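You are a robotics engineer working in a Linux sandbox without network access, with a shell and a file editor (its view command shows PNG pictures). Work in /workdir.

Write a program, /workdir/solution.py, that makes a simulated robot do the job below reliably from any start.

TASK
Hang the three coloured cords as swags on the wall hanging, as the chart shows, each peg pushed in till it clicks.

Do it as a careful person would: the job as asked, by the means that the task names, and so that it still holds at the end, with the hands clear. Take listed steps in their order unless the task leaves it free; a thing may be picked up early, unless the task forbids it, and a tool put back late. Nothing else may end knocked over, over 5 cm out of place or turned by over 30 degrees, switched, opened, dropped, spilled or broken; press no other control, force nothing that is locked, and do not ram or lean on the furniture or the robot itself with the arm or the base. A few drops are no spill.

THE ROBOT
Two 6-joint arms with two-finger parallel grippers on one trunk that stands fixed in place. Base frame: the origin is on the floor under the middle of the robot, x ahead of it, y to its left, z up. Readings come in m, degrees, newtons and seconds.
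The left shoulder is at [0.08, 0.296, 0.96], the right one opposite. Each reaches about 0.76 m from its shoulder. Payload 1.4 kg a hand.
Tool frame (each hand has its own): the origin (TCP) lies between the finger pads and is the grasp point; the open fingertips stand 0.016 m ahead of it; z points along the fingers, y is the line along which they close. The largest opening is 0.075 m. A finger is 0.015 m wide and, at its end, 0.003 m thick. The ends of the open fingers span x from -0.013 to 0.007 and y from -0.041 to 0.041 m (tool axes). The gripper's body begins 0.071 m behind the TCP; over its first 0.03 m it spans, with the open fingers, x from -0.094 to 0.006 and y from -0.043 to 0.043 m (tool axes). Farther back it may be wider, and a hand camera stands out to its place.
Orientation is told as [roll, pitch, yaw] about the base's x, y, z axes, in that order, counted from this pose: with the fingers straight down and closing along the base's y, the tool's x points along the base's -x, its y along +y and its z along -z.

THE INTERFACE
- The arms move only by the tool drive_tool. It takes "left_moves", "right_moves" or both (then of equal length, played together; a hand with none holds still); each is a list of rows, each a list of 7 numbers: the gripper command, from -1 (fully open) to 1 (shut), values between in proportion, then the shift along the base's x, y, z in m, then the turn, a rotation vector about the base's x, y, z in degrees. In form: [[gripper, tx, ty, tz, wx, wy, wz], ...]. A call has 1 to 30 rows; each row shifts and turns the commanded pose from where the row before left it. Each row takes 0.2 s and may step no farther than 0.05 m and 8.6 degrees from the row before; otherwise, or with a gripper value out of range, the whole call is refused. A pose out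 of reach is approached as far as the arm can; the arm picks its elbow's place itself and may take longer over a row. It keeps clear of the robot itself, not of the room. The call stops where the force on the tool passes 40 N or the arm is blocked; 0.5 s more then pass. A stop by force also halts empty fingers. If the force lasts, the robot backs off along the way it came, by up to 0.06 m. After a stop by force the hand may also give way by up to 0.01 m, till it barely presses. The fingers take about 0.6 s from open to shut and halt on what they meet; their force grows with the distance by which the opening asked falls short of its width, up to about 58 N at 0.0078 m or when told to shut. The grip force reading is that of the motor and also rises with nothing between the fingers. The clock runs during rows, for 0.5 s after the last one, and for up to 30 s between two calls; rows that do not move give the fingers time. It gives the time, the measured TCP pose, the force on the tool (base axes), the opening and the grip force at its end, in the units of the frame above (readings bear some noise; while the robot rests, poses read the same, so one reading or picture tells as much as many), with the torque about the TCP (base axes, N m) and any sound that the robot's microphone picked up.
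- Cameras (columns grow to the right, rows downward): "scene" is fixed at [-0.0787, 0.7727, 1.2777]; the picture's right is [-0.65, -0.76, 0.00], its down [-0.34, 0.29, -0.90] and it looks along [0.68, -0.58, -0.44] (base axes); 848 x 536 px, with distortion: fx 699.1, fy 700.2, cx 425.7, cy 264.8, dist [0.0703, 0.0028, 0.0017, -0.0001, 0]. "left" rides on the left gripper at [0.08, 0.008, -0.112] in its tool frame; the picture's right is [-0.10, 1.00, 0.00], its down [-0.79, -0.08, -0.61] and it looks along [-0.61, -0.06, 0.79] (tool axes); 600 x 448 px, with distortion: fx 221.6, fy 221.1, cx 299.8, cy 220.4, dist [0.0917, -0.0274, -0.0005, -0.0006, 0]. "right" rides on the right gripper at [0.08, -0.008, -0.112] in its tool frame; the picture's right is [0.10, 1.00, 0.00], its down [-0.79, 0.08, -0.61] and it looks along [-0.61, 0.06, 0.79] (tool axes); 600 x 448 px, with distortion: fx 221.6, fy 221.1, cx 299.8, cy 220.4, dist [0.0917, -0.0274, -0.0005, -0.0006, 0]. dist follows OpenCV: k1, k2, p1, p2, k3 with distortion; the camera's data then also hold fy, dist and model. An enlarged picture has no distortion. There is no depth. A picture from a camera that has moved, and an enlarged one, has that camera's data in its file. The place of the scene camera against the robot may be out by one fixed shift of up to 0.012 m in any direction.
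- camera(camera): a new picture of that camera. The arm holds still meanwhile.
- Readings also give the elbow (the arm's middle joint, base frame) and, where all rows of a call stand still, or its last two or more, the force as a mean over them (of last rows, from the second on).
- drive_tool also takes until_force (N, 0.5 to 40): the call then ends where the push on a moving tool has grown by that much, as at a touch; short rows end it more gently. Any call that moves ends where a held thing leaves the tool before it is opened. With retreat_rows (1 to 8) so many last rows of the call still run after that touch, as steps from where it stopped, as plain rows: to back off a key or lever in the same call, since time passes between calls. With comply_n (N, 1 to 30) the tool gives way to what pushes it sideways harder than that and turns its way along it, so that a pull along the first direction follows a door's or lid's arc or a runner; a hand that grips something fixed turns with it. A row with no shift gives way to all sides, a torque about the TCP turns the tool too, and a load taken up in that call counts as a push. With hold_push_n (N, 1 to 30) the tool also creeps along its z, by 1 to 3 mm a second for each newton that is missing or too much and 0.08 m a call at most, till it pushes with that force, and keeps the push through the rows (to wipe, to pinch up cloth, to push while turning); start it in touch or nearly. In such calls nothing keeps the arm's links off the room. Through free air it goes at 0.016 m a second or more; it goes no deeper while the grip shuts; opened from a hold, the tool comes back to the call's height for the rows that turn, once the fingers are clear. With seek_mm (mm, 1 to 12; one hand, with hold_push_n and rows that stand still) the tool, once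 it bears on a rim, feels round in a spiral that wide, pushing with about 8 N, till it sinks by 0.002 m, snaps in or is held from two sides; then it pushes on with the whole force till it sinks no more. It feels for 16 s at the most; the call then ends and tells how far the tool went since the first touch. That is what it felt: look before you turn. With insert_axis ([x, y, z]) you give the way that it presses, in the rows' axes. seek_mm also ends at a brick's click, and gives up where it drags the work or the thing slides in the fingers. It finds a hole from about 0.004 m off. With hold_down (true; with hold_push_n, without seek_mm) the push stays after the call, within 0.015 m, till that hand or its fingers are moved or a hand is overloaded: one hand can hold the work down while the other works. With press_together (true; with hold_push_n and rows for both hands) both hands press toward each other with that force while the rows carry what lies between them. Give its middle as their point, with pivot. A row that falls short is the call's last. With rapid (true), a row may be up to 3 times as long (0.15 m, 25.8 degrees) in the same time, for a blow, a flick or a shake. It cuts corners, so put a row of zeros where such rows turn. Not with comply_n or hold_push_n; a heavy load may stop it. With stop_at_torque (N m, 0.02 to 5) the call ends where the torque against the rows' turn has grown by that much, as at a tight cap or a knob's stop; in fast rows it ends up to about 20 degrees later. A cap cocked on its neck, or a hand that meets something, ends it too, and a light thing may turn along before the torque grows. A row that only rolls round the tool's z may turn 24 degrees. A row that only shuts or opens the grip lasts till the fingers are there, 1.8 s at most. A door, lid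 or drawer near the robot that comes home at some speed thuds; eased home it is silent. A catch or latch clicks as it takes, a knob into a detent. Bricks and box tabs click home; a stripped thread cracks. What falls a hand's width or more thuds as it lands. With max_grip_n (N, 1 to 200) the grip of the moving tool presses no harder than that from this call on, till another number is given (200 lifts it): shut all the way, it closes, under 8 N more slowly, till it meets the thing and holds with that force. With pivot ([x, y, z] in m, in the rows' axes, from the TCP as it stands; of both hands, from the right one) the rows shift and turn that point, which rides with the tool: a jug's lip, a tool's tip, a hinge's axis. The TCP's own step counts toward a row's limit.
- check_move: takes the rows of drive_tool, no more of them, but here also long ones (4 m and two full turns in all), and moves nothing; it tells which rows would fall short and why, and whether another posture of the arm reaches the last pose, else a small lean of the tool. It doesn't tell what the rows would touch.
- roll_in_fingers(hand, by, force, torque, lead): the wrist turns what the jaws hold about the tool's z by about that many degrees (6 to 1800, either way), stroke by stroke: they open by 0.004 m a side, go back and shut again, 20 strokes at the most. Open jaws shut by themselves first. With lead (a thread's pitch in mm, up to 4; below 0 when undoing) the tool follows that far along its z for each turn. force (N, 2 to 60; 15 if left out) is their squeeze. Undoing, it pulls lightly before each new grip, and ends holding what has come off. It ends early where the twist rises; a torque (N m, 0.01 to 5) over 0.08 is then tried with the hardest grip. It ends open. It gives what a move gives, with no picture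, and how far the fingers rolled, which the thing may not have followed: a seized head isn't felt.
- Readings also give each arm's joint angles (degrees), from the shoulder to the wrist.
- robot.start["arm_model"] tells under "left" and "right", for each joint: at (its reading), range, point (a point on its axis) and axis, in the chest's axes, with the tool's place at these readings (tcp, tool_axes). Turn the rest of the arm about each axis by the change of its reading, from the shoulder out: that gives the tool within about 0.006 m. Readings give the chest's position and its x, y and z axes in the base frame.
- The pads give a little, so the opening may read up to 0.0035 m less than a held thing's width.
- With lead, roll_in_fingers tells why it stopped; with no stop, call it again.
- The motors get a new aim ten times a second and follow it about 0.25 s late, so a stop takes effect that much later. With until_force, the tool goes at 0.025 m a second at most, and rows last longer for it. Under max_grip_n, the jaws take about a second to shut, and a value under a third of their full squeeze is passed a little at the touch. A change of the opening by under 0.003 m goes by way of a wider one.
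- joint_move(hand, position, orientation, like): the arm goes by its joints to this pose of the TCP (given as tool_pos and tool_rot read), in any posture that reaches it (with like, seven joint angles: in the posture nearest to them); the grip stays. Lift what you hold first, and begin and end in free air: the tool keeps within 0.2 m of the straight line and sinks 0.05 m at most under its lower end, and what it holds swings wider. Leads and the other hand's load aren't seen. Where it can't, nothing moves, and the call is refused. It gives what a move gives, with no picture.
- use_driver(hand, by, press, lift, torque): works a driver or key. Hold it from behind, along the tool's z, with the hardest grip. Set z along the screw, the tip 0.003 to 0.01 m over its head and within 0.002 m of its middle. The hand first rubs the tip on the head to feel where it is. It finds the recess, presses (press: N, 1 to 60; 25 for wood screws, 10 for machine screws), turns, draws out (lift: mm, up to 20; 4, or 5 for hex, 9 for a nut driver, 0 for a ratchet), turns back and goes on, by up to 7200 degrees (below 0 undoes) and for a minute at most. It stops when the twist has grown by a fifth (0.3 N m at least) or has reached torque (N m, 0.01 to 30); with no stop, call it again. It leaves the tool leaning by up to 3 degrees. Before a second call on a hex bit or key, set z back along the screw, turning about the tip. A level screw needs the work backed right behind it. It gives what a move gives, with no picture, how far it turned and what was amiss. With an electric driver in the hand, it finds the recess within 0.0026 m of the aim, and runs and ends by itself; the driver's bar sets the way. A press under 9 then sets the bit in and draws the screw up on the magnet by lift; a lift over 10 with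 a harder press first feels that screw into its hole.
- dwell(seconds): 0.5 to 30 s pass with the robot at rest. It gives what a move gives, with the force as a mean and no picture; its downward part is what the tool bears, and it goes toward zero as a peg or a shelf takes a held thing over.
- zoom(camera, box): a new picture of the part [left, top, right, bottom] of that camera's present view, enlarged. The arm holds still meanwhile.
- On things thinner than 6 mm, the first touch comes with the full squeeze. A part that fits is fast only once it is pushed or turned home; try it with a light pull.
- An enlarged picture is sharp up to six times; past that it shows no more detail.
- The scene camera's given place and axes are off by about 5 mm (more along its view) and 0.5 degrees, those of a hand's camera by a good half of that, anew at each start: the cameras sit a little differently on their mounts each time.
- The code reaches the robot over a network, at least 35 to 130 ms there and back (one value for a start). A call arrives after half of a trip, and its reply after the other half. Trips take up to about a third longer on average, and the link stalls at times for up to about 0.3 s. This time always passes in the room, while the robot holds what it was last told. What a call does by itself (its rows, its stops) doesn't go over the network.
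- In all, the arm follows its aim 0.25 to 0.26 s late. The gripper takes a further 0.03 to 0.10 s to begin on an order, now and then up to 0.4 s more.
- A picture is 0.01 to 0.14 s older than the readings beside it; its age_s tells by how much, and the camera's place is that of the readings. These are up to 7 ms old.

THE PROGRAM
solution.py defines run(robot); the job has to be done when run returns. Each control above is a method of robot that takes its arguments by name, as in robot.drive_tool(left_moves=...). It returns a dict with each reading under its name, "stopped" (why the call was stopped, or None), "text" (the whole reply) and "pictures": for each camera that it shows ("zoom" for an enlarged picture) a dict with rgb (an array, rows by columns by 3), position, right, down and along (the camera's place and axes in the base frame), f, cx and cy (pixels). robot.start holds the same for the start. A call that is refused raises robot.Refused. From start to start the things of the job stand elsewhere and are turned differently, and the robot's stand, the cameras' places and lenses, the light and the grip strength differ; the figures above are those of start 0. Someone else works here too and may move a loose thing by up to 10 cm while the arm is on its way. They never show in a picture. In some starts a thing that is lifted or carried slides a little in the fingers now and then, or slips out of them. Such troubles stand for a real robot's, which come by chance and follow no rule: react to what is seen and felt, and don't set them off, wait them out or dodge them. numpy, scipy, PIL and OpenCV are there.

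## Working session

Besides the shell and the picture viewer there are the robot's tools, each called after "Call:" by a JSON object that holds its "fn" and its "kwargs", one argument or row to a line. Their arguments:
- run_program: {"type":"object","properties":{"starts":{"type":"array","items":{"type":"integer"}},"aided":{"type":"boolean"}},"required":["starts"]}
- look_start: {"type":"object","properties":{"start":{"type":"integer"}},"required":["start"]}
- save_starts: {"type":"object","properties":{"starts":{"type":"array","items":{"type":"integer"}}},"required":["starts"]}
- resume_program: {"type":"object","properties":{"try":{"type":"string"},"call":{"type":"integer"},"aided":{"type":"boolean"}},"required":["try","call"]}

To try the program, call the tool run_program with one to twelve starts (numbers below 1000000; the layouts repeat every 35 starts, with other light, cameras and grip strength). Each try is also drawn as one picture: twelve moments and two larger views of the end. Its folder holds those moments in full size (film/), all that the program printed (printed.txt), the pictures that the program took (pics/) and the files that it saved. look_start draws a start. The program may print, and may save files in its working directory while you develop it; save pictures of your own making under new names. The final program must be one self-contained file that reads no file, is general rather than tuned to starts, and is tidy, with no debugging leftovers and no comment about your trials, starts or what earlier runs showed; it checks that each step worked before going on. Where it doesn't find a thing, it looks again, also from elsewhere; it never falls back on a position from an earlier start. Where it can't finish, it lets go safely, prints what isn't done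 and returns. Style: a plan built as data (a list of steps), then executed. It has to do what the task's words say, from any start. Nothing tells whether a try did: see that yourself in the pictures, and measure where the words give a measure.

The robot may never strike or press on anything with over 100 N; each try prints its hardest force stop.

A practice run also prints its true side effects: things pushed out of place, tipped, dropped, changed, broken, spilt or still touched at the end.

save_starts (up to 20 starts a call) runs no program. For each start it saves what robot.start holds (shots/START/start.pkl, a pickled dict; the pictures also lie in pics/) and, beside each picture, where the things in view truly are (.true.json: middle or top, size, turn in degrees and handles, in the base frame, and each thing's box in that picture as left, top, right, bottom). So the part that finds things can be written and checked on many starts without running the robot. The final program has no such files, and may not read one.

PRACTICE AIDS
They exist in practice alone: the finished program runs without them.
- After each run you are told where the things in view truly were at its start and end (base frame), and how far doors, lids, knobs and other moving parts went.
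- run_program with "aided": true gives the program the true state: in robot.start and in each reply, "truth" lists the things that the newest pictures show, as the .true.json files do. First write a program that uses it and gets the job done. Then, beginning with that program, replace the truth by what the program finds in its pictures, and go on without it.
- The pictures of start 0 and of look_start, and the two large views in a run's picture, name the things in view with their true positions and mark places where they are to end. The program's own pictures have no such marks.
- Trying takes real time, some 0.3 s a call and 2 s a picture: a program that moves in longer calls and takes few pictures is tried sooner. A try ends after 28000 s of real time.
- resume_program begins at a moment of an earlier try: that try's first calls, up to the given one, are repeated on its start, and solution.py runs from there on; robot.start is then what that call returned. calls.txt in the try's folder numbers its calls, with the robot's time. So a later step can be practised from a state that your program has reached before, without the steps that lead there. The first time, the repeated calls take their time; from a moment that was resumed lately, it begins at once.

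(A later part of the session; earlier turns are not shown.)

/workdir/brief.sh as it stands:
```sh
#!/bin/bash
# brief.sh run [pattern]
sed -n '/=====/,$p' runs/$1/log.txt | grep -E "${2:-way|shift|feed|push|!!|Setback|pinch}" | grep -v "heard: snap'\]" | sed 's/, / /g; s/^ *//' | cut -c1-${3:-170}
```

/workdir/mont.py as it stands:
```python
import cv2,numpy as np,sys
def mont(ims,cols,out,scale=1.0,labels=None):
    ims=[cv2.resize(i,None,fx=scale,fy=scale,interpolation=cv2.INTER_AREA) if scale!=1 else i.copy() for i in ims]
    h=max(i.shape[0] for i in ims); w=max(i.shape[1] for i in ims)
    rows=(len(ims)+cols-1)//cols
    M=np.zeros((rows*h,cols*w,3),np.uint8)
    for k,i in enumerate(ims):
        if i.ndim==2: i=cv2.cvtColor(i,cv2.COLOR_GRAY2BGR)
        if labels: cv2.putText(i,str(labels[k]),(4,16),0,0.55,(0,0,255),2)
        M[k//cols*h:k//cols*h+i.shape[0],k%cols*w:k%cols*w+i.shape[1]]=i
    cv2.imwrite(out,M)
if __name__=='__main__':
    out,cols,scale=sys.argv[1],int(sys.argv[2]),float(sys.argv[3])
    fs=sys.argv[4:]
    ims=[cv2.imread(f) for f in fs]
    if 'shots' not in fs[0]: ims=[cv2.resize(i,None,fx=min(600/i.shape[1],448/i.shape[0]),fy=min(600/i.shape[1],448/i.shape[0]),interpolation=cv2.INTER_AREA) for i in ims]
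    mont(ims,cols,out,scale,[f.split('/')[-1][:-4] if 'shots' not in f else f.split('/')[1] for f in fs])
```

```bash
cd /workdir; cp lib.py backup_014.py; echo "## 5"; ./brief.sh 014_start5 "way|shift|push|feed|!!|held|hole" 150 | sed -n '/way.*right 5/,/fell short/p' | head -40; ./brief.sh 014_start5 "way inf|hole N" | tail -9;  echo "## 10"; grep -E "calibrated|row" runs/014_start10/log.txt | tail -4;  ./brief.sh 014_start10 way | head -1; echo "## 27"; ./brief.sh 014_start27 "shift|pinch|feed|push" 150
```

```text
## 5
207 298s way 0.61 right 5 [-93.2 -79.2 -96.5] 86 40
222 held ([382.1 -38.9 750.2] [71.1 5.6]) moved [-10.9 0.3 -0.8] [-1.5 -5.8 2.3] q 0.38 green truth g [9.1 5.1 -6.8] 74.0 91
222 held ([379.4 -47.9 752.3] [74.1 0.4]) moved [-20.3 -0.4 1.3] [-3.6 -0.6 5.3] q 0.66 green truth g [6.4 -3.9 -4.7] 74.0 91
225 held ([438.5 42.5 815.5] [-0.1 0.4]) moved [-0.1 -0.4 0.0] [-0.1 0.2 0.2] q 0.68 green truth g [8.5 -4.5 -4.5] 0.0 91
226 328s hole [0.0 -0.6 -3.3]
228 held ([439.2 42.1 811.3] [-0.2 0.4]) moved [0.9 0.2 -0.1] [0.4 -0.1 0.2] q 0.7 green truth g [9.2 -3.9 -4.7] 0.0 90
229 330s hole [0.0 0.8 0.3]
!! PRINT 229 hang the second end of the green cord: the peg sits too deep in the fingers
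237 344s way 0.06 right 5 [-102.4 -61.3 -95.8] 71 40
246 held ([370.2 -13.3 757.7] [71.6 17.1]) moved [-10.2 -0.1 5.4] [0.7 -17.8 0.6] q 0.66 green truth g [7.2 -2.3 -5.3] 55.0 107
250 held ([434.0 44.7 828.0] [0.6 0.6]) moved [-1.1 0.1 0.8] [0.0 -0.4 0.3] q 0.63 green truth g [9.0 -4.3 -6.0] 1.0 90
251 366s hole None
254 held ([434.4 46.7 828.6] [0.3 -0.6]) moved [-0.1 0.3 -0.4] [0.1 0.2 -0.1] q 0.66 green truth g [9.4 -3.3 -6.4] 1.0 89
255 370s hole None
258 held ([433.9 45.6 829.5] [0.8 -0.5]) moved [-0.1 0.1 -0.2] [0.1 0.1 -0.1] q 0.65 green truth g [8.9 -4.4 -6.5] 1.0 89
259 372s hole None
!! PRINT 260 hang the second end of the green cord: the right arm fell short of [0.44 0.05 0.81]
255 370s hole None
259 372s hole None
284 401s way inf left 5 [-75.5 -71.4 -99.5] -142 40
305 416s way inf left 5 [-75.8 -72.6 -98.7] -142 40
323 430s way inf left 5 [-75.5 -71.9 -99.3] -142 40
342 443s way inf left 5 [-75.6 -71.9 -99.2] -142 40
377 497s hole None
381 500s hole None
385 503s hole None
## 10
calibrated left True [-0.0, -0.3, 0.0, 0.3, -0.2, 5.8] ([318.5, 402.1, 825.3], [45.0, 0.0]) t 20.3 33
20 row 8 ([308.2, 424.3, 855.4], [45.3, 0.3])
22 row 8 ([319.5, 399.5, 824.5], [44.1, 0.0])
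calibrated right True [-0.6, 1.0, 0.5, 3.0, 1.5, -1.3] ([319.3, 399.1, 823.5], [44.2, 0.0]) t 32.2 48
29 39s way inf left 1 [47.5 375.0 -85.6] 80 40
## 27
49 74s feed [-11.9 -0.8 -1.0] [-8.4 0.3 0.1] [-5.5 -0.4 0.9] [-2.4 -0.1 -0.3] [0.9 -0.3 0.2] [1.9 0.1 -0.6]
55 84s push 3 4.2  5 8.5  7 13.5  9 18.4 * 11 20.2 * relaxed [17.8 1.4 0.6]
80 117s feed [-11.6 1.6 -0.8] [-7.8 0.1 0.3] [-4.7 -0.6 0.7] [-1.3 -0.3 0.5] [1.7 -0.4 0.9] [4.1 0.4 -0.3]
86 127s push 3 6.9  5 11.6  7 15.2  9 19.8 * 11 21.5 * relaxed [18.4 0.1 0.2]
99 140s shift right 8 [210.3 -215.0 -100.9] 7 [130.0 -260.0 -100.9] 19 [-49.0 -0.5 0.0] 47 0
103 150s pinch 0.004 [-1.4 -1.2 0.3]
135 200s feed [-11.2 -1.6 1.0] [-8.7 0.3 0.5] [-5.9 0.4 -0.4] [-2.4 0.0 0.3] [-1.9 -0.4 0.3] [-1.8 -0.5 0.2]
138 204s push 3 -1.1  5 -0.5  relaxed [-4.6 -0.4 -4.5]
150 217s feed [-12.0 -0.4 1.3] [-9.1 0.1 -0.7] [-6.1 -0.5 0.6] [-2.9 -1.4 -0.5] [0.8 0.3 0.7] [2.6 -1.2 -1.2]
156 227s push 3 6.5  5 12.6  7 15.3  9 20.6 * 11 21.5 * relaxed [17.8 1.0 0.0]
187 264s feed [-12.3 -3.5 0.2] [-8.1 0.3 2.4] [-5.8 1.3 1.1] [-2.4 1.3 1.2] [-1.3 -0.1 0.1] [-0.8 -0.4 0.0]
194 276s push 3 2.2  5 5.8  7 10.7  9 15.5  11 18.8 * 13 19.6 * relaxed [13.7 -0.8 1.0]
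225 329s feed [-11.9 0.2 -0.7] [-8.2 -0.1 1.0] [-5.5 0.1 0.7] [-3.4 0.0 -0.2] [0.4 0.2 0.4] [3.1 0.3 -0.1]
232 342s push 3 5.2  5 8.6  7 13.9  9 16.0  11 20.4 * 13 21.1 * relaxed [18.3 0.6 0.3]
258 374s feed [-12.1 2.3 -0.9] [-8.0 -0.4 0.8] [-4.6 -1.5 1.1] [-2.2 -0.5 0.8] [1.3 0.3 0.3] [4.5 -0.2 0.5]
265 386s push 3 7.2  5 10.4  7 15.6  9 20.5  11 23.2 * 13 23.7 * relaxed [19.0 0.6 0.6]
```

```bash
cd /workdir && grep -E "^ *(2[0-4][0-9]) " runs/014_start5/log.txt | grep -E "peg |landed|miss" | sed 's/, / /g; s/^ *//' | cut -c1-150; ls runs/014_start5/views/2[0-4]*.png | xargs -n1 basename | tr '\n' ' '; python3 mont.py v/a.png 4 0.55 $(ls runs/014_start5/views/2[0-4]*.png | grep -v "22[5-9]" | head -12); python3 mont.py v/b.png 2 0.8 runs/014_start10/film/0[02]_*.png
```

```text
207 peg ([383.7 -22.4 726.4] [85.9 -11.5]) moved [-1.3 -2.2 -2.0] [2.6 11.3 -26.1] q 0.73 green truth g [6.7 -3.4 -4.6] 98.0 78
209 peg ([385.1 -23.5 725.5] [85.2 -11.7]) moved [-1.1 -1.5 -0.9] [-0.9 11.7 -0.5] q 0.61 green truth g [8.1 -4.5 -5.5] 98.0 78
211 306s landed [0.8 1.2 3.0] [-0.4 -0.1 0.1]
214 peg ([387.6 -27.8 724.4] [68.9 0.1]) moved [-3.7 -2.7 -1.9] [3.3 -11.7 -16.3] q 0.62 green truth g [6.6 -3.8 -5.6] 69.0 90
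214 308s grip miss [-1.0 -4.1 -1.1] [-0.3 0.2 1.5]
216 313s landed [1.7 1.2 3.3] [0.4 1.1 0.8]
219 peg ([389.9 -34.4 719.4] [68.9 -0.6]) moved [-5.4 -4.6 -5.0] [-0.1 0.7 0.0] q 0.3 green truth g [6.9 8.6 -10.6] 58.0 90
219 315s grip miss None [0.3 -0.3 0.6]
237 peg ([374.6 -4.4 727.1] [71.1 -0.4]) moved [-0.5 -2.0 -1.3] [-0.0 0.4 -16.9] q 0.78 green truth g [7.6 -4.4 -3.9] 73.0 89
239 peg ([375.2 -3.9 725.0] [70.8 -0.6]) moved [0.7 -0.4 -2.1] [-0.5 0.6 -0.3] q 0.77 green truth g [8.2 -3.9 -6.0] 73.0 89
241 352s landed [0.2 2.0 1.8] [0.2 -0.2 0.9]
243 peg ([375.2 -4.2 721.9] [71.9 4.5]) moved [-0.3 -0.1 -3.2] [-14.3 -5.2 0.5] q 0.24 orange truth g [2.2 5.8 -12.1] 39.0 98
243 353s grip miss None [0.6 -0.5 0.6]
206.png 207.png 209.png 214.png 219.png 222.png 225.png 226.png 228.png 229.png 236.png 237.png 239.png 243.png 246.png 
```

View /workdir/v/a.png

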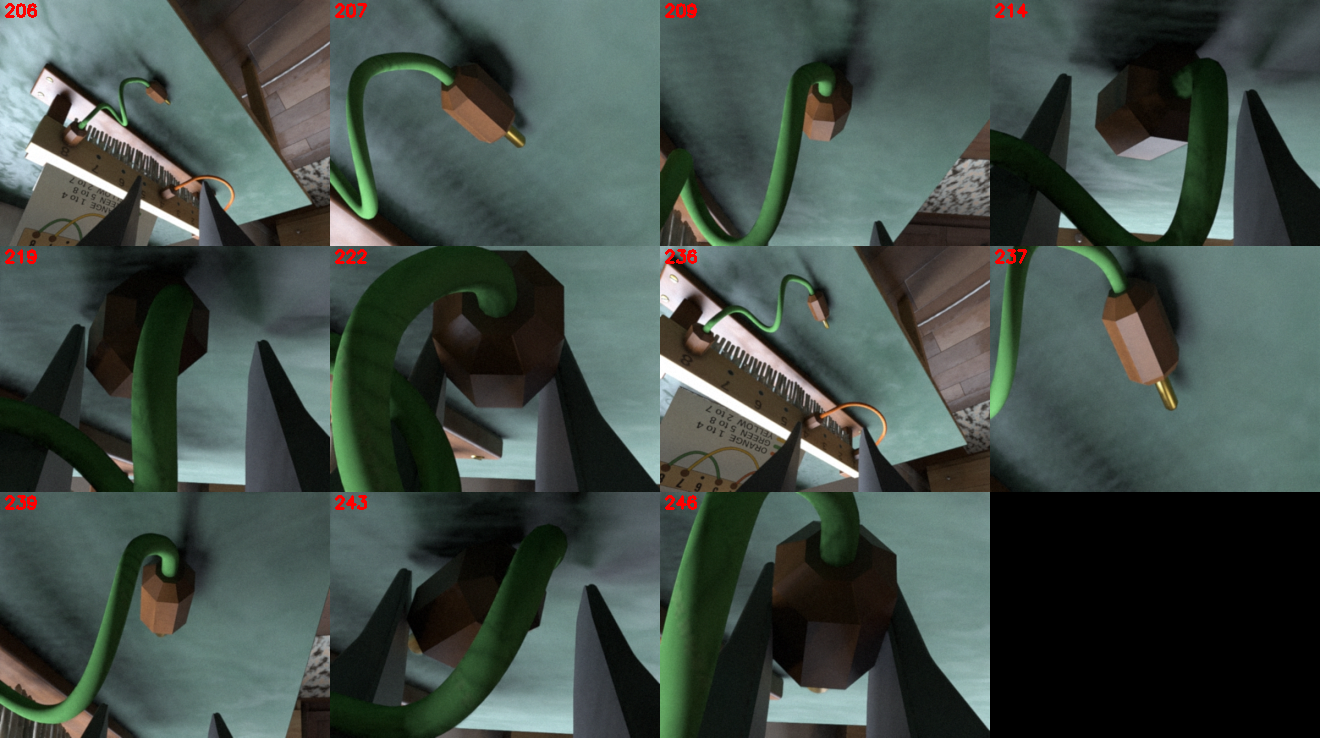

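View /workdir/v/b.png

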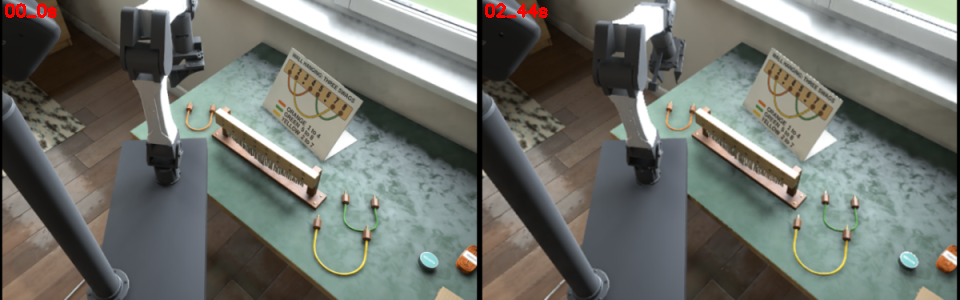

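```bash
cd /workdir && ls && wc -l src/*.py && cat src/a_head.py src/b_geom.py src/c_view.py
```

```text
__pycache__
an.py
an2.py
backup_014.py
brief.sh
build.py
cords.py
dev.py
kin.py
last.sh
lib.py
mont.py
pics
probe.py
runs
shots
solution.py
spy.py
src
start0
stub_full.py
sub.py
t1.py
t2.py
t3.py
t4.py
t5.py
t6.py
t7.py
v
   18 src/a_head.py
   86 src/b_geom.py
  117 src/c_view.py
  175 src/d_peg.py
  133 src/e_stand.py
   26 src/f_fingers.py
  238 src/g_arm.py
  218 src/h_bench.py
  418 src/i_job.py
 1429 total
"""Hangs the three coloured cords as swags on the wall hanging.

Every peg is found and gripped by the hand's camera, lined up with its hole by the
same camera, and pushed along its own axis till the microphone hears the click.
Lengths are in metres and angles in radians, unless a name says otherwise.
"""
from collections import namedtuple
from contextlib import suppress
from itertools import combinations, islice, product

import cv2
import numpy as np
from scipy import ndimage
from scipy.optimize import least_squares
from scipy.spatial.transform import Rotation

DEG = np.pi / 180
UP = np.array([0.0, 0.0, 1.0])
# ---------------------------------------------------------------- geometry

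def unit(v):
    v = np.asarray(v, float)
    return v / (np.linalg.norm(v, axis=-1, keepdims=True) + 1e-12)


def length(v):
    return np.linalg.norm(v, axis=-1)


def turn(rotvec):
    return Rotation.from_rotvec(rotvec).as_matrix()


def turn_between(first, second):
    return Rotation.from_matrix(second @ first.T).as_rotvec()


def heading(v):
    return np.arctan2(v[1], v[0])


def wrapped(angle):
    return (angle + np.pi) % (2 * np.pi) - np.pi


def squared_up(axes):
    u, _, vt = np.linalg.svd(np.asarray(axes, float))
    return u @ vt


class Pose:
    """A place `p` and three axes, the columns of `R`."""

    def __init__(self, p, R=None):
        self.p = np.array(p, float)
        self.R = np.eye(3) if R is None else np.array(R, float)

    @staticmethod
    def level(p, yaw):
        return Pose(p, turn(yaw * UP))

    @property
    def yaw(self):
        return heading(self.R[:, 0])

    def __matmul__(self, other):
        return Pose(self.world(other.p), self.R @ other.R)

    def inverse(self):
        return Pose(-self.R.T @ self.p, self.R.T)

    def world(self, points):
        return np.asarray(points, float) @ self.R.T + self.p

    def local(self, points):
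        return (np.asarray(points, float) - self.p) @ self.R

    def shifted(self, by):
        return Pose(self.p + by, self.R)

    def nudged(self, step):
        return Pose(self.p + step[:3], turn(step[3:]) @ self.R)

    def step_to(self, other):
        return np.r_[other.p - self.p, turn_between(self.R, other.R)]


def spread(shift_axes, shifts, turn_axes, turns):
    """The doubt about a pose: each column is one standard deviation of a nudge."""
    doubt = np.zeros((6, 6))
    doubt[:3, :3] = shift_axes * np.asarray(shifts)
    doubt[3:, 3:] = turn_axes * np.asarray(turns)
    return doubt


def axes_along(direction):
    """Axes with x along the direction and y level."""
    x = unit(direction)
    y = unit(np.cross(UP, x) + [0, 1e-6, 0])
    return np.column_stack([x, y, np.cross(x, y)])


def gap_to_box(points, box):
    return length(np.maximum(np.maximum(np.subtract(box[0], points), np.subtract(points, box[1])), 0))
# ---------------------------------------------------------------- pictures

def sample(image, uv):
    """Bilinear values of the image at pixel places of any shape."""
    flat = np.asarray(uv, np.float32).reshape(-1, 2)
    rows = np.resize(flat, (len(flat) // 512 + 1, 512, 2))
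    got = cv2.remap(image, rows, None, cv2.INTER_LINEAR, borderMode=cv2.BORDER_REPLICATE)
    return got.reshape((-1,) + image.shape[2:])[:len(flat)].reshape(uv.shape[:-1] + image.shape[2:])


def ramp(value, low, high):
    return np.clip((value - low) / (high - low), 0, 1)


def brownness(rgb):
    """How much each pixel looks like the wood of a peg, from 0 to 1."""
    r, g, b = np.moveaxis(np.log(rgb + 8), -1, 0)
    return (ramp(r - g, 0.03, 0.16) * ramp((r - g) - 0.45 * (g - b), -0.03, 0.05)).astype(np.float32)


class View:
    """An undistorted picture and the camera that took it."""
    EDGE_BINS = 12

    def __init__(self, picture):
        self.rgb = np.asarray(picture["rgb"], np.float32)
        axes = squared_up(np.column_stack([picture[k] for k in ("right", "down", "along")]))
        self.camera = Pose(picture["position"], axes)
        self.f = picture["f"]
        self.centre = np.array([picture["cx"], picture["cy"]])
        self.size = np.array(self.rgb.shape[1::-1])
        self.soft = cv2.GaussianBlur(self.rgb, (0, 0), 1.1)
        self.tone = np.log(self.soft + 25)
        self.brown = brownness(self.soft)
        self._edge_gaps = None

    def project(self, points):
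        q = self.camera.local(points)
        return self.f * q[..., :2] / np.maximum(q[..., 2:], 1e-3) + self.centre

    def rays(self, uv):
        flat = (np.asarray(uv, float) - self.centre) / self.f
        return unit(np.concatenate([flat, np.ones_like(flat[..., :1])], -1) @ self.camera.R.T)

    def at_height(self, uv, z):
        rays = self.rays(uv)
        return self.camera.p + rays * (z - self.camera.p[2]) / np.minimum(rays[..., 2:], -1e-3)

    def shows(self, uv, margin=2):
        return np.all((uv >= margin) & (uv <= self.size - 1 - margin), axis=-1)

    def scale_at(self, point):
        """Pixels per metre at that place."""
        return self.f / max(self.camera.local(point)[2], 0.02)

    def edge_gaps(self):
        """For each direction, every pixel's distance from the nearest edge that runs that way."""
        if self._edge_gaps is None:
            gx, gy = (cv2.Sobel(self.tone, cv2.CV_32F, *d) / 8 for d in ((1, 0), (0, 1)))
            xx, xy, yy = (cv2.GaussianBlur((a * b).mean(2), (0, 0), 1.0)
                          for a, b in ((gx, gx), (gx, gy), (gy, gy)))
            angle = 0.5 * np.arctan2(2 * xy, xx - yy)
            power = np.sqrt(np.hypot(2 * xy, xx - yy))
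            grid = np.dstack(np.meshgrid(*map(np.arange, self.size)))
            across = np.dstack([np.cos(angle), np.sin(angle)])
            crest = (power >= sample(power, grid + across)) & (power >= sample(power, grid - across))
            crest &= power > max(0.009, 3.5 * np.percentile(power[power > 1e-4], 25))
            gaps = []
            for k in range(self.EDGE_BINS):
                mine = crest & (np.cos(2 * angle - 2 * np.pi * k / self.EDGE_BINS) > np.cos(36 * DEG))
                gaps.append(cv2.distanceTransform((~mine).astype(np.uint8), cv2.DIST_L2, 3))
            self._edge_gaps = np.minimum(gaps, 99)
        return self._edge_gaps

    def gap_to_edge(self, uv, along):
        """Distance in pixels from each place to an edge that runs in the given direction."""
        angle = np.arctan2(along[..., 0], -along[..., 1])
        k = np.rint(angle * self.EDGE_BINS / np.pi).astype(int) % self.EDGE_BINS
        at = np.clip(np.rint(uv), 0, self.size - 1).astype(int)
        return np.where(self.shows(uv), self.edge_gaps()[k, at[..., 1], at[..., 0]], 99)

    def snap(self, uv, normals, reach):
        """The nearest clear edge along each normal: its offset in pixels, and a weight."""
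        steps = np.arange(-reach - 1, reach + 1.01, 0.5)
        tones = sample(self.tone, uv[:, None] + steps[:, None] * normals[:, None])
        slope = length(tones[:, 2:] - tones[:, :-2]) / np.sqrt(3)
        before, here, after = slope[:, :-2], slope[:, 1:-1], slope[:, 2:]
        steps = steps[2:-2]
        clear = ramp(here, 0.008, 0.03) * (here >= before) * (here >= after)
        best = np.argmax(clear * here ** 0.3 * np.exp(-(steps / reach) ** 2), axis=1)
        before, here, after, clear = (a[np.arange(len(uv)), best] for a in (before, here, after, clear))
        fine = 0.25 * (after - before) / (2 * here - before - after + 1e-9)
        return steps[best] + np.clip(fine, -0.5, 0.5), clear


def settle_on_edges(view, pose, prior, doubt, edges_of, reaches):
    """Moves a pose till the model's edges lie on those of the picture.

    `edges_of(pose)` gives points on the visible edges and their directions, in the model's axes.
    """
    whiten = np.linalg.inv(doubt)
    for reach in reaches:
        points, tangents = edges_of(pose)
        uv = view.project(pose.world(points))
        along = unit(view.project(pose.world(points + 1e-4 * tangents)) - uv)
        normals = along[:, ::-1] * [-1, 1]
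        offset, weight = view.snap(uv, normals, reach)
        weight = weight * view.shows(uv, reach + 2)
        slopes = np.column_stack([
            ((view.project(pose.nudged(0.01 * d).world(points)) - uv) * normals).sum(1) / 0.01 for d in doubt.T])
        away = whiten @ prior.step_to(pose)
        step = np.zeros(6)
        for _ in range(4):
            w = 0.3 * weight / (1 + ((offset - slopes @ step) / (0.35 * reach)) ** 2) ** 2
            step = np.linalg.solve(slopes.T @ (w[:, None] * slopes) + np.eye(6), slopes.T @ (w * offset) - away)
        pose = pose.nudged(doubt @ step)
    return pose
```

```bash
cd /workdir && cat src/i_job.py
```

```text
# ---------------------------------------------------------------- handling

Cord = namedtuple("Cord", "colour holes length")
CHART = (Cord("orange", (1, 4), 0.2), Cord("green", (5, 8), 0.2), Cord("yellow", (2, 7), 0.3))

HOVER = 0.055 * UP
WORKING_PITCHES = np.array([40, 44, 47]) * DEG
SHIFTING_PITCHES = np.array([-20, 0, 20, 38, 47]) * DEG
SHIFTING_TURNS = np.array([0, 180, 20, -20, 35, -35, 50, -50]) * DEG
FINGER_FRONT = 1e-3 * np.array([(-5, 0, 15.5), (-27, 0, -7.5)])


def note(*_):
    pass


def grip_on(peg, pitch=WORKING_PITCHES[0], about=0.0):
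    """The tool's pose with its pads beside a lying peg's head and its fingertips just over the table."""
    axes = hand_axes(peg.yaw + about, pitch)
    place = Pose.level(peg.p, peg.yaw).world([-0.0085, 0, 0]) - axes @ [0, 0, 0.008]
    place[2] = peg.p[2] - PEG.RADIUS + 0.003 - (FINGER_OUTLINE @ axes[2]).min()
    return Pose(place, axes)


USUAL_HOLD = grip_on(Pose((0, 0, 0))).inverse()


def bringing(held, goal):
    """The tool's pose that puts the held peg's middle and axis at the goal's, with the jaws along the goal's y."""
    along = held.R[:, 0]
    up = unit(np.cross(along, [0, 1, 0]))
    up *= -np.sign(up[2])
    return goal @ Pose(held.p, np.column_stack([along, np.cross(up, along), up])).inverse()


def presenting(held, hole, depth, lower=0.0):
    """The tool's pose with the held peg's tip so deep in the hole."""
    return bringing(held, hole @ Pose([depth - PEG.TIP, 0, -lower]))


def inward(cord, number):
    """Whether the cord's other hole lies to the left (1) or to the right (-1) of this one."""
    return np.sign(2 * number - sum(cord.holes))


class Job:
    """The steps of the work. Each raises Setback where it finds that it has not worked."""
    HOME = PEG.TIP - PEG.SHOULDER
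    LEANS = (25 * DEG, 45 * DEG)

    def __init__(self, robot):
        self.bench = Bench(robot)
        self.moved = None

    # ---- choosing

    def workers(self):
        return [arm for arm in self.bench.arms.values() if arm.calibrated]

    def free_holes(self, cord):
        return [number for number in cord.holes if number not in self.bench.seated]

    def hole_for(self, cord, seen):
        """The cords keep their bend, so they only hang well with the left end in the left hole."""
        free = self.free_holes(cord)
        if self.moved and self.moved[0] in free and length(self.moved[1] - seen.peg.p) < 0.035:
            return self.moved[0]
        return free[-1] if sum(spot.p[1] for spot in seen.trail) > 0 else free[0]

    def lean(self, cord, number, second):
        """The turn of a peg about its pin that makes the cord's bend point downward."""
        return Pose((0, 0, 0), turn([-inward(cord, number) * self.LEANS[second], 0, 0]))

    def tail_place(self, cord, first):
        """Where the cord's other peg is to lie while the first goes into that hole, in the hanging's axes."""
        side = inward(cord, first)
        x, y, yaw = (np.interp(cord.length, (0.2, 0.3), ends) for ends in ((-0.092, -0.1), (0.085, 0.12), (45, 30)))
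        return Pose.level([x, HOLES[first - 1, 1] + side * y, TABLE + PEG.RADIUS], side * yaw * DEG)

    def laying_way(self, cord, first):
        """Poses of the held peg that let the hanging one touch down and tip over into its place."""
        tail = self.tail_place(cord, first)
        axes = turn(inward(cord, first) * 20 * DEG * UP) @ turn([0, -25 * DEG, 0])
        touch = Pose(tail.world([PEG.TIP, 0, cord.length + 0.048]) + 0.05 * axes[:, 0] * [1, 1, 0], axes)
        tipped = Pose.level(touch.p - 0.075 * tail.R[:, 0] - 0.11 * UP, touch.yaw)
        return [self.bench.stand @ pose for pose in (touch.shifted(0.04 * UP), touch, tipped)]

    def effort(self, arm, tool):
        """How awkward it is to come down to that pose over the table; infinite where it can't be done."""
        gap = self.bench.clearance(*(tool.shifted(up * HOVER) for up in np.linspace(0, 3, 10)))
        strain = arm.strain(tool, tool.shifted(HOVER)) if gap > 0.003 else None
        if strain is None:
            return np.inf
        return strain ** 4 + 20 * max(0, 0.03 - gap) + 0.5 * (not arm.reaches(tool, spare=0.015))

    def hole_effort(self, arm, cord, number, second):
        """How awkward it is to serve that hole, and the cord's other one if that is still to come."""
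        hole = self.bench.hole(number) @ self.lean(cord, number, second)
        poses = [presenting(USUAL_HOLD, hole, depth) for depth in (-0.04, 0.03)]
        poses += [bringing(USUAL_HOLD, pose) for pose in self.laying_way(cord, number) if not second]
        strain = arm.strain(*poses)
        if strain is None or second:
            return np.inf if strain is None else strain ** 4
        tail = self.bench.stand @ self.tail_place(cord, number)
        grips = [grip_on(Pose.level(tail.p, tail.yaw + off * DEG)) for off in (-20, 0, 20)]
        return strain ** 4 + min(np.mean([min(3, self.effort(one, grip)) for grip in grips])
                                 + self.hole_effort(one, cord, sum(cord.holes) - number, True) for one in self.workers())

    # ---- taking a peg

    def choose(self, cord, sightings):
        free = self.free_holes(cord)
        ends = [(seen, self.hole_for(cord, seen)) for seen in sightings]
        later = {(arm, number): self.hole_effort(arm, cord, number, len(free) == 1)
                 for arm, number in product(self.workers(), free)}
        ways = [(later[arm, number] + self.effort(arm, grip_on(seen.peg, pitch)) + 3 * pitch, arm, number, seen.peg, pitch)
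                for (seen, number), arm, pitch in product(ends, self.workers(), WORKING_PITCHES)]
        return ends, later, min(ways, key=lambda way: way[0])

    def take_peg(self, cord):
        """Grips a loose peg of the cord from behind. Returns the arm and the hole that it is for."""
        for _ in range(4):
            ends, later, (effort, arm, number, peg, pitch) = self.choose(cord, self.bench.search(cord.colour))
            note("way", round(effort - 3 * pitch, 2), arm.side, number, self.bench.stand.local(peg.p), round(peg.yaw / DEG), round(pitch / DEG))
            if np.isfinite(effort):
                self.grip(arm, cord, peg, pitch)
                self.check_hold(arm)
                return arm, number
            self.rearrange(cord, *self.plan_shift(cord, ends, later))
        raise Setback(f"no {cord.colour} peg lies so that it can be taken")

    def grip(self, arm, cord, peg, pitch, about=0.0):
        """Comes down on the peg, looking at it again on the way, and shuts the fingers on its head."""
        bench = self.bench
        arm.opening = OPEN
        bench.travel(arm, grip_on(peg, pitch, about).shifted(HOVER))
        peg = bench.examine(arm.look(peg.p, 3), peg, cord.colour, 0.008, 6 * DEG)
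        if peg is None:
            raise Setback(f"the {cord.colour} peg is no longer where it was seen")
        for _ in range(2):
            tool = grip_on(peg, pitch, about)
            arm.land(tool)
            note("landed", arm.pose.p - tool.p, arm.force / 1000)
            arm.settle(tool)
            seen = bench.examine(arm.look(peg.p, 5), peg, cord.colour, 0.003, 5 * DEG)
            note("grip miss", seen and grip_on(seen, pitch, about).p - arm.pose.p, arm.force / 1000)
            peg = seen or peg
            if length(grip_on(peg, pitch, about).p - arm.pose.p) < 0.004:
                break
        arm.set_opening(0.0)
        if not -0.0035 < arm.width - 2 * PEG.RADIUS < 0.0035 + 0.03 * abs(np.sin(about)):
            raise Setback(f"the fingers did not get the {cord.colour} peg")
        arm.held = arm.pose.inverse() @ peg
        arm.held.p[1] = 0
        arm.glide(arm.pose.shifted(0.03 * UP), speed=0.08)

    def pinch(self, arm, cord, tool):
        """Takes hold of the cord itself."""
        arm.opening = OPEN
        self.bench.travel(arm, tool.shifted(HOVER))
        arm.land(tool.shifted(-0.006 * UP))
        arm.set_opening(0.0)
        note("pinch", arm.width, arm.force / 1000)
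        if not 0.002 < arm.width < 0.009:
            raise Setback(f"the fingers did not get the {cord.colour} cord")

    def check_hold(self, arm):
        """Looks how the peg sits in the fingers."""
        guess = arm.pose @ arm.held
        view = arm.look(guess.p, 6)
        for wider in (1, 2.5):
            doubt = spread(guess.R, (0.004 * wider, 0.0015, 0.003 * wider), guess.R, np.array([3, 6, 2]) * wider * DEG)
            peg, quality = PEG.fit(view, guess, doubt, held=True)
            if quality > PEG_QUALITY:
                arm.held = arm.pose.inverse() @ peg
                return
        raise Setback("the peg does not show between the fingers")

    # ---- moving a peg that lies badly

    def resting_places(self, cord, peg, number):
        """Places on the table to which that peg could be shifted, the nearest first."""
        stand = self.bench.stand
        if len(self.free_holes(cord)) == 1:
            return [stand @ self.tail_place(cord, sum(cord.holes) - number)]
        places = [Pose.level([*stand.world([x, y, 0])[:2], peg.p[2]], stand.yaw + yaw * DEG)
                  for x, y, yaw in product(np.arange(-0.07, 0.18, 0.04), np.arange(-0.38, 0.39, 0.04), range(-40, 41, 20))
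                  if abs(y) > FOOT_END + 0.04 or (x < -0.05 and all(abs(y - HOLES[n - 1, 1]) > 0.07 for n in self.bench.seated))]
        return sorted(places, key=lambda place: self.distance(peg, place))

    @staticmethod
    def distance(peg, place):
        return length(place.p - peg.p) + 0.06 * abs(wrapped(place.yaw - peg.yaw))

    def plan_shift(self, cord, ends, later):
        """The least move that takes a peg to where an arm can grip it for its hole."""
        shifts = []
        for seen, number in ends:
            takers = [arm for arm in self.workers() if np.isfinite(later[arm, number])]
            spots = [Pose((0, 0, 0))] + seen.trail[2:15:2]
            holds = [(self.effort(arm, grip_on(seen.peg @ spot, pitch, about)) + 30 * length(spot.p) + 3 * np.sin(about) ** 2,
                      arm, spot, pitch, about)
                     for arm, spot, pitch, about in product(self.workers(), spots, SHIFTING_PITCHES, SHIFTING_TURNS)]
            holds = sorted((hold for hold in holds if np.isfinite(hold[0])), key=lambda hold: hold[0])[:20]
            places = (place for place in self.resting_places(cord, seen.peg, number)
                      if any(all(self.effort(arm, grip_on(place @ Pose.level([0.015, 0, 0], off * DEG))) < 1 for off in (-15, 15))
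                             for arm in takers))
            for place in islice(places, 8):
                shifts += [(effort + self.effort(arm, grip_on(place @ spot, pitch, about)) + 10 * self.distance(seen.peg, place),
                            arm, number, seen.peg, place, spot, pitch, about) for effort, arm, spot, pitch, about in holds]
        best = min(shifts, key=lambda shift: shift[0], default=[np.inf])
        if not np.isfinite(best[0]):
            raise Setback(f"the {cord.colour} cord lies where no hand gets at it")
        return best[1:]

    def rearrange(self, cord, arm, number, peg, place, spot, pitch, about):
        """Shifts a peg over the table, by its head or by a spot of the cord behind it."""
        stand = self.bench.stand
        note("shift", arm.side, number, stand.local(peg.p), round(peg.yaw / DEG), stand.local(place.p), round(place.yaw / DEG), spot.p, round(pitch / DEG), round(about))
        start, end = (grip_on(pose @ spot, pitch, about) for pose in (peg, place))
        if length(spot.p):
            self.pinch(arm, cord, start)
        else:
            self.grip(arm, cord, peg, pitch, about)
        self.moved, self.bench.hints[cord.colour] = (number, place.p), place.p
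        bearing = arm.bearing(place.p)
        yaws = [bearing + wrapped((pose @ spot).yaw + about - bearing) for pose in (peg, place)]
        way = [Pose(at, hand_axes(yaw, pitch)) for at, yaw in zip(np.linspace(start.p, end.p, 9), np.linspace(*yaws, 9))]
        for height in (0.025, 0.08, 0.16):
            if self.bench.clearance(*(pose.shifted(height * UP) for pose in way)) > 0.003:
                break
        arm.glide(*(pose.shifted(height * UP) for pose in way), speed=0.08)
        arm.land(end)
        self.let_go(arm)

    # ---- carrying

    def carry_cord(self, arm, cord, number):
        """Lifts the cord clear, takes it round the hanging's end and lays its other peg ready."""
        stand = self.bench.stand
        over, *down = self.laying_way(cord, number)
        peg, end = stand.inverse() @ arm.pose @ arm.held, stand.inverse() @ over
        past = np.sign(peg.p[1]) * max(abs(peg.p[1]), FOOT_END + 0.06) if peg.p[0] > -0.02 else peg.p[1]
        way = [arm.drawn_in(bringing(arm.held, stand @ Pose([x, y, end.p[2]], end.R)))
               for x, y in ((peg.p[0], past), (end.p[0], past), end.p[:2])]
        arm.glide(self.bench.raised(arm, arm.pose, 0.06), way[0], speed=0.1, easing=5)
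        arm.glide(*way[1:], speed=0.1, easing=6)
        arm.glide(*(bringing(arm.held, pose) for pose in down), presenting(arm.held, self.bench.hole(number), -0.02),
                  speed=0.07, easing=3)
        self.bench.hints[cord.colour] = stand.world(self.tail_place(cord, number).p)

    def carry_end(self, arm, number):
        """Lifts the second peg over the swags to its hole."""
        hole, peg = self.bench.hole(number), arm.pose @ arm.held
        lifted = Pose.level([*peg.p[:2], hole.p[2] + 0.02], peg.yaw + wrapped(hole.yaw - peg.yaw) / 2)
        arm.glide(bringing(arm.held, lifted), presenting(arm.held, hole, -0.03, -0.02), speed=0.1)

    # ---- pushing in

    def line_up(self, arm, hole, lean):
        """Holds the peg just under its hole, where the camera sees both. Returns the hole's pose."""
        seen = None
        for lower in (0.011, 0.018, 0.011, 0.025, 0.011):
            tool = presenting(arm.held, hole @ lean, -0.014, 0.011 if seen else lower)
            arm.glide(tool, speed=0.1)
            arm.settle(tool, rounds=1)
            self.check_hold(arm)
            seen = find_hole(arm.look(hole.p, 3), hole)
            note("hole", seen and hole.local(seen.p))
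            hole = seen or hole
            if seen and abs((hole @ lean).local((arm.pose @ arm.held).world([PEG.TIP, 0, 0]))[1]) < 0.003:
                break
        if seen is None:
            raise Setback("the hole is not to be seen")
        return hole

    def push(self, arm, hole):
        """Feeds the pin into the hole and pushes ever harder. Returns whether it clicked, and how deep it got."""
        clicks, tip = arm.clicks, arm.held.world([PEG.TIP, 0, 0])

        def at():
            return hole.local(arm.pose.world(tip))

        def press(force, ahead=0.002):
            pose = presenting(arm.held, hole, min(at()[0], self.HOME + 0.004) + ahead)
            return arm.press(pose, tip, force * hole.R[:, 0], 0.15 * (force > 8))

        arm.glide(presenting(arm.held, hole, -0.014), speed=0.05)
        arm.glide(presenting(arm.held, hole, -0.01), speed=0.02)
        trace = [at()]
        for _ in range(5):
            arm.nudge(hole.R @ [0.003, *np.clip(-0.5 * at()[1:], -0.002, 0.002)])
            trace.append(at())
        note("feed", *trace)
        trace = []
        for force in (3, 5, 7, 9, 11, 13, 15):
            before, had_clicked = at()[0], arm.clicks > clicks
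            stopped = press(force)
            trace += [force, round(at()[0] * 1000, 1), "*" * (arm.clicks > clicks)]
            on_the_rim = force > 3 and at()[0] < min(before + 0.0012, 0.008)
            if stopped or had_clicked or on_the_rim:
                break
        press(0, ahead=-0.003)
        note("push", *trace, "relaxed", at())
        return arm.clicks > clicks, at()[0]

    def seat(self, arm, cord, number):
        hole, lean = self.bench.hole(number), self.lean(cord, number, len(self.free_holes(cord)) == 1)
        for aside, above in ((0, 0), (0, 0), (0, 0.002), (0, -0.002), (0.002, 0), (-0.002, 0)):
            hole = self.line_up(arm, hole, lean)
            if arm.held.local(FINGER_FRONT)[:, 0].max() > PEG.SHOULDER:
                raise Setback("the peg sits too deep in the fingers")
            clicked, depth = self.push(arm, hole @ lean @ Pose([0, aside, above]))
            if clicked:
                self.bench.seated[number] = cord.colour
                self.let_go(arm, (hole @ lean).R @ [-0.02, 0, 0.03])
                return
            hole = hole @ Pose([np.clip(depth, -0.006, 0), 0, 0])
            arm.glide(presenting(arm.held, hole @ lean, -0.02), speed=0.03)
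        raise Setback(f"the {cord.colour} peg does not click into hole {number}")

    def let_go(self, arm, away=0.0):
        arm.held = None
        arm.set_opening(max(AJAR, arm.width + 0.008))
        arm.glide(arm.pose.shifted(away), arm.pose.shifted(away + HOVER), speed=0.1)

    # ---- after a setback

    def put_down(self, arm):
        """Lays the held peg on the table, as near as may be to where it is."""
        stand = self.bench.stand
        peg = stand.inverse() @ arm.pose @ arm.held
        spots = [peg.p[:2]] if abs(peg.p[1]) > FOOT_END + 0.02 or peg.p[2] < TABLE + 0.06 else []
        spots += [(-0.11, peg.p[1] * share) for share in ((0, 0.5, 1) if len(self.bench.seated) == 5 else (0.8, 1))]
        for spot in spots:
            place = Pose.level(self.bench.on_table(*spot), stand.yaw + peg.yaw)
            tool = bringing(arm.held, place)
            if not 0.66 < -tool.R[2, 2]:
                tool = grip_on(place).shifted(0.005 * UP)
            if np.isfinite(self.effort(arm, tool)):
                if peg.p[2] > -0.03 and -0.06 < peg.p[0] < 0:
                    arm.glide(arm.pose.shifted(-0.03 * stand.R[:, 0]), speed=0.03)
                arm.land(tool)
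                return

    def recover(self):
        """Frees the hands, so that a step can begin afresh."""
        for arm in self.bench.arms.values():
            actions = [self.put_down] if arm.held and arm.width > 0.002 else []
            for action in actions + [self.let_go] * (arm.opening == 0):
                with suppress(Setback, self.bench.robot.Refused):
                    action(arm)

    # ---- the steps

    def hang_end(self, cord):
        if not self.free_holes(cord):
            return
        arm, number = self.take_peg(cord)
        try:
            if len(self.free_holes(cord)) == 2:
                self.carry_cord(arm, cord, number)
            else:
                self.carry_end(arm, number)
            self.seat(arm, cord, number)
        finally:
            self.bench.hints[cord.colour] = arm.pose.p - 0.04 * self.bench.stand.R[:, 0]
        self.bench.hints[cord.colour] = self.bench.stand.world(self.tail_place(cord, number).p)

    def check_swags(self):
        """Looks at every peg in its hole, and hangs an end again that has come out."""
        bench = self.bench
        arm = min(self.workers(), key=lambda arm: length(arm.chain.points[0] - bench.stand.p))
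        if bench.face_stand(arm, bench.stand, slope=45 * DEG) is None:
            raise Setback("no hand gets a view of the swags")
        for number, colour in list(bench.seated.items()):
            view = arm.look(bench.hole(number).p, 5)
            if find_hole(view, bench.hole(number)) and not bench.examine(view, bench.hole(number) @ Pose([-PEG.SHOULDER, 0, 0]), colour):
                del bench.seated[number]
        for cord in CHART:
            for _ in self.free_holes(cord):
                self.hang_end(cord)

    def clear_hands(self):
        for arm in self.bench.arms.values():
            self.bench.park(arm)


# ---------------------------------------------------------------- the plan

Step = namedtuple("Step", "name action arguments tries")


def build_plan(job):
    plan = [Step("find the wall hanging", job.bench.find_stand, (), 2)]
    plan += [Step(f"calibrate the {side} arm", job.bench.calibrate, (side,), 2) for side in job.bench.arms]
    plan += [Step(f"hang the {end} end of the {cord.colour} cord", job.hang_end, (cord,), 6)
             for cord in CHART for end in ("first", "second")]
    return plan + [Step("check the swags", job.check_swags, (), 2), Step("clear the hands", job.clear_hands, (), 2)]


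def carry_out(job, step):
    """Returns whether the step has worked within its tries."""
    for _ in range(step.tries):
        try:
            step.action(*step.arguments)
            return True
        except (Setback, job.bench.robot.Refused) as trouble:
            print(f"{step.name}: {trouble}")
            job.recover()
    return False


def run(robot):
    job = Job(robot)
    plan = build_plan(job)
    undone = [step.name for step in plan if not ((job.bench.stand or step is plan[0]) and carry_out(job, step))]
    print("Not done: " + "; ".join(undone) if undone else "All three swags hang, and every peg has clicked.")
```

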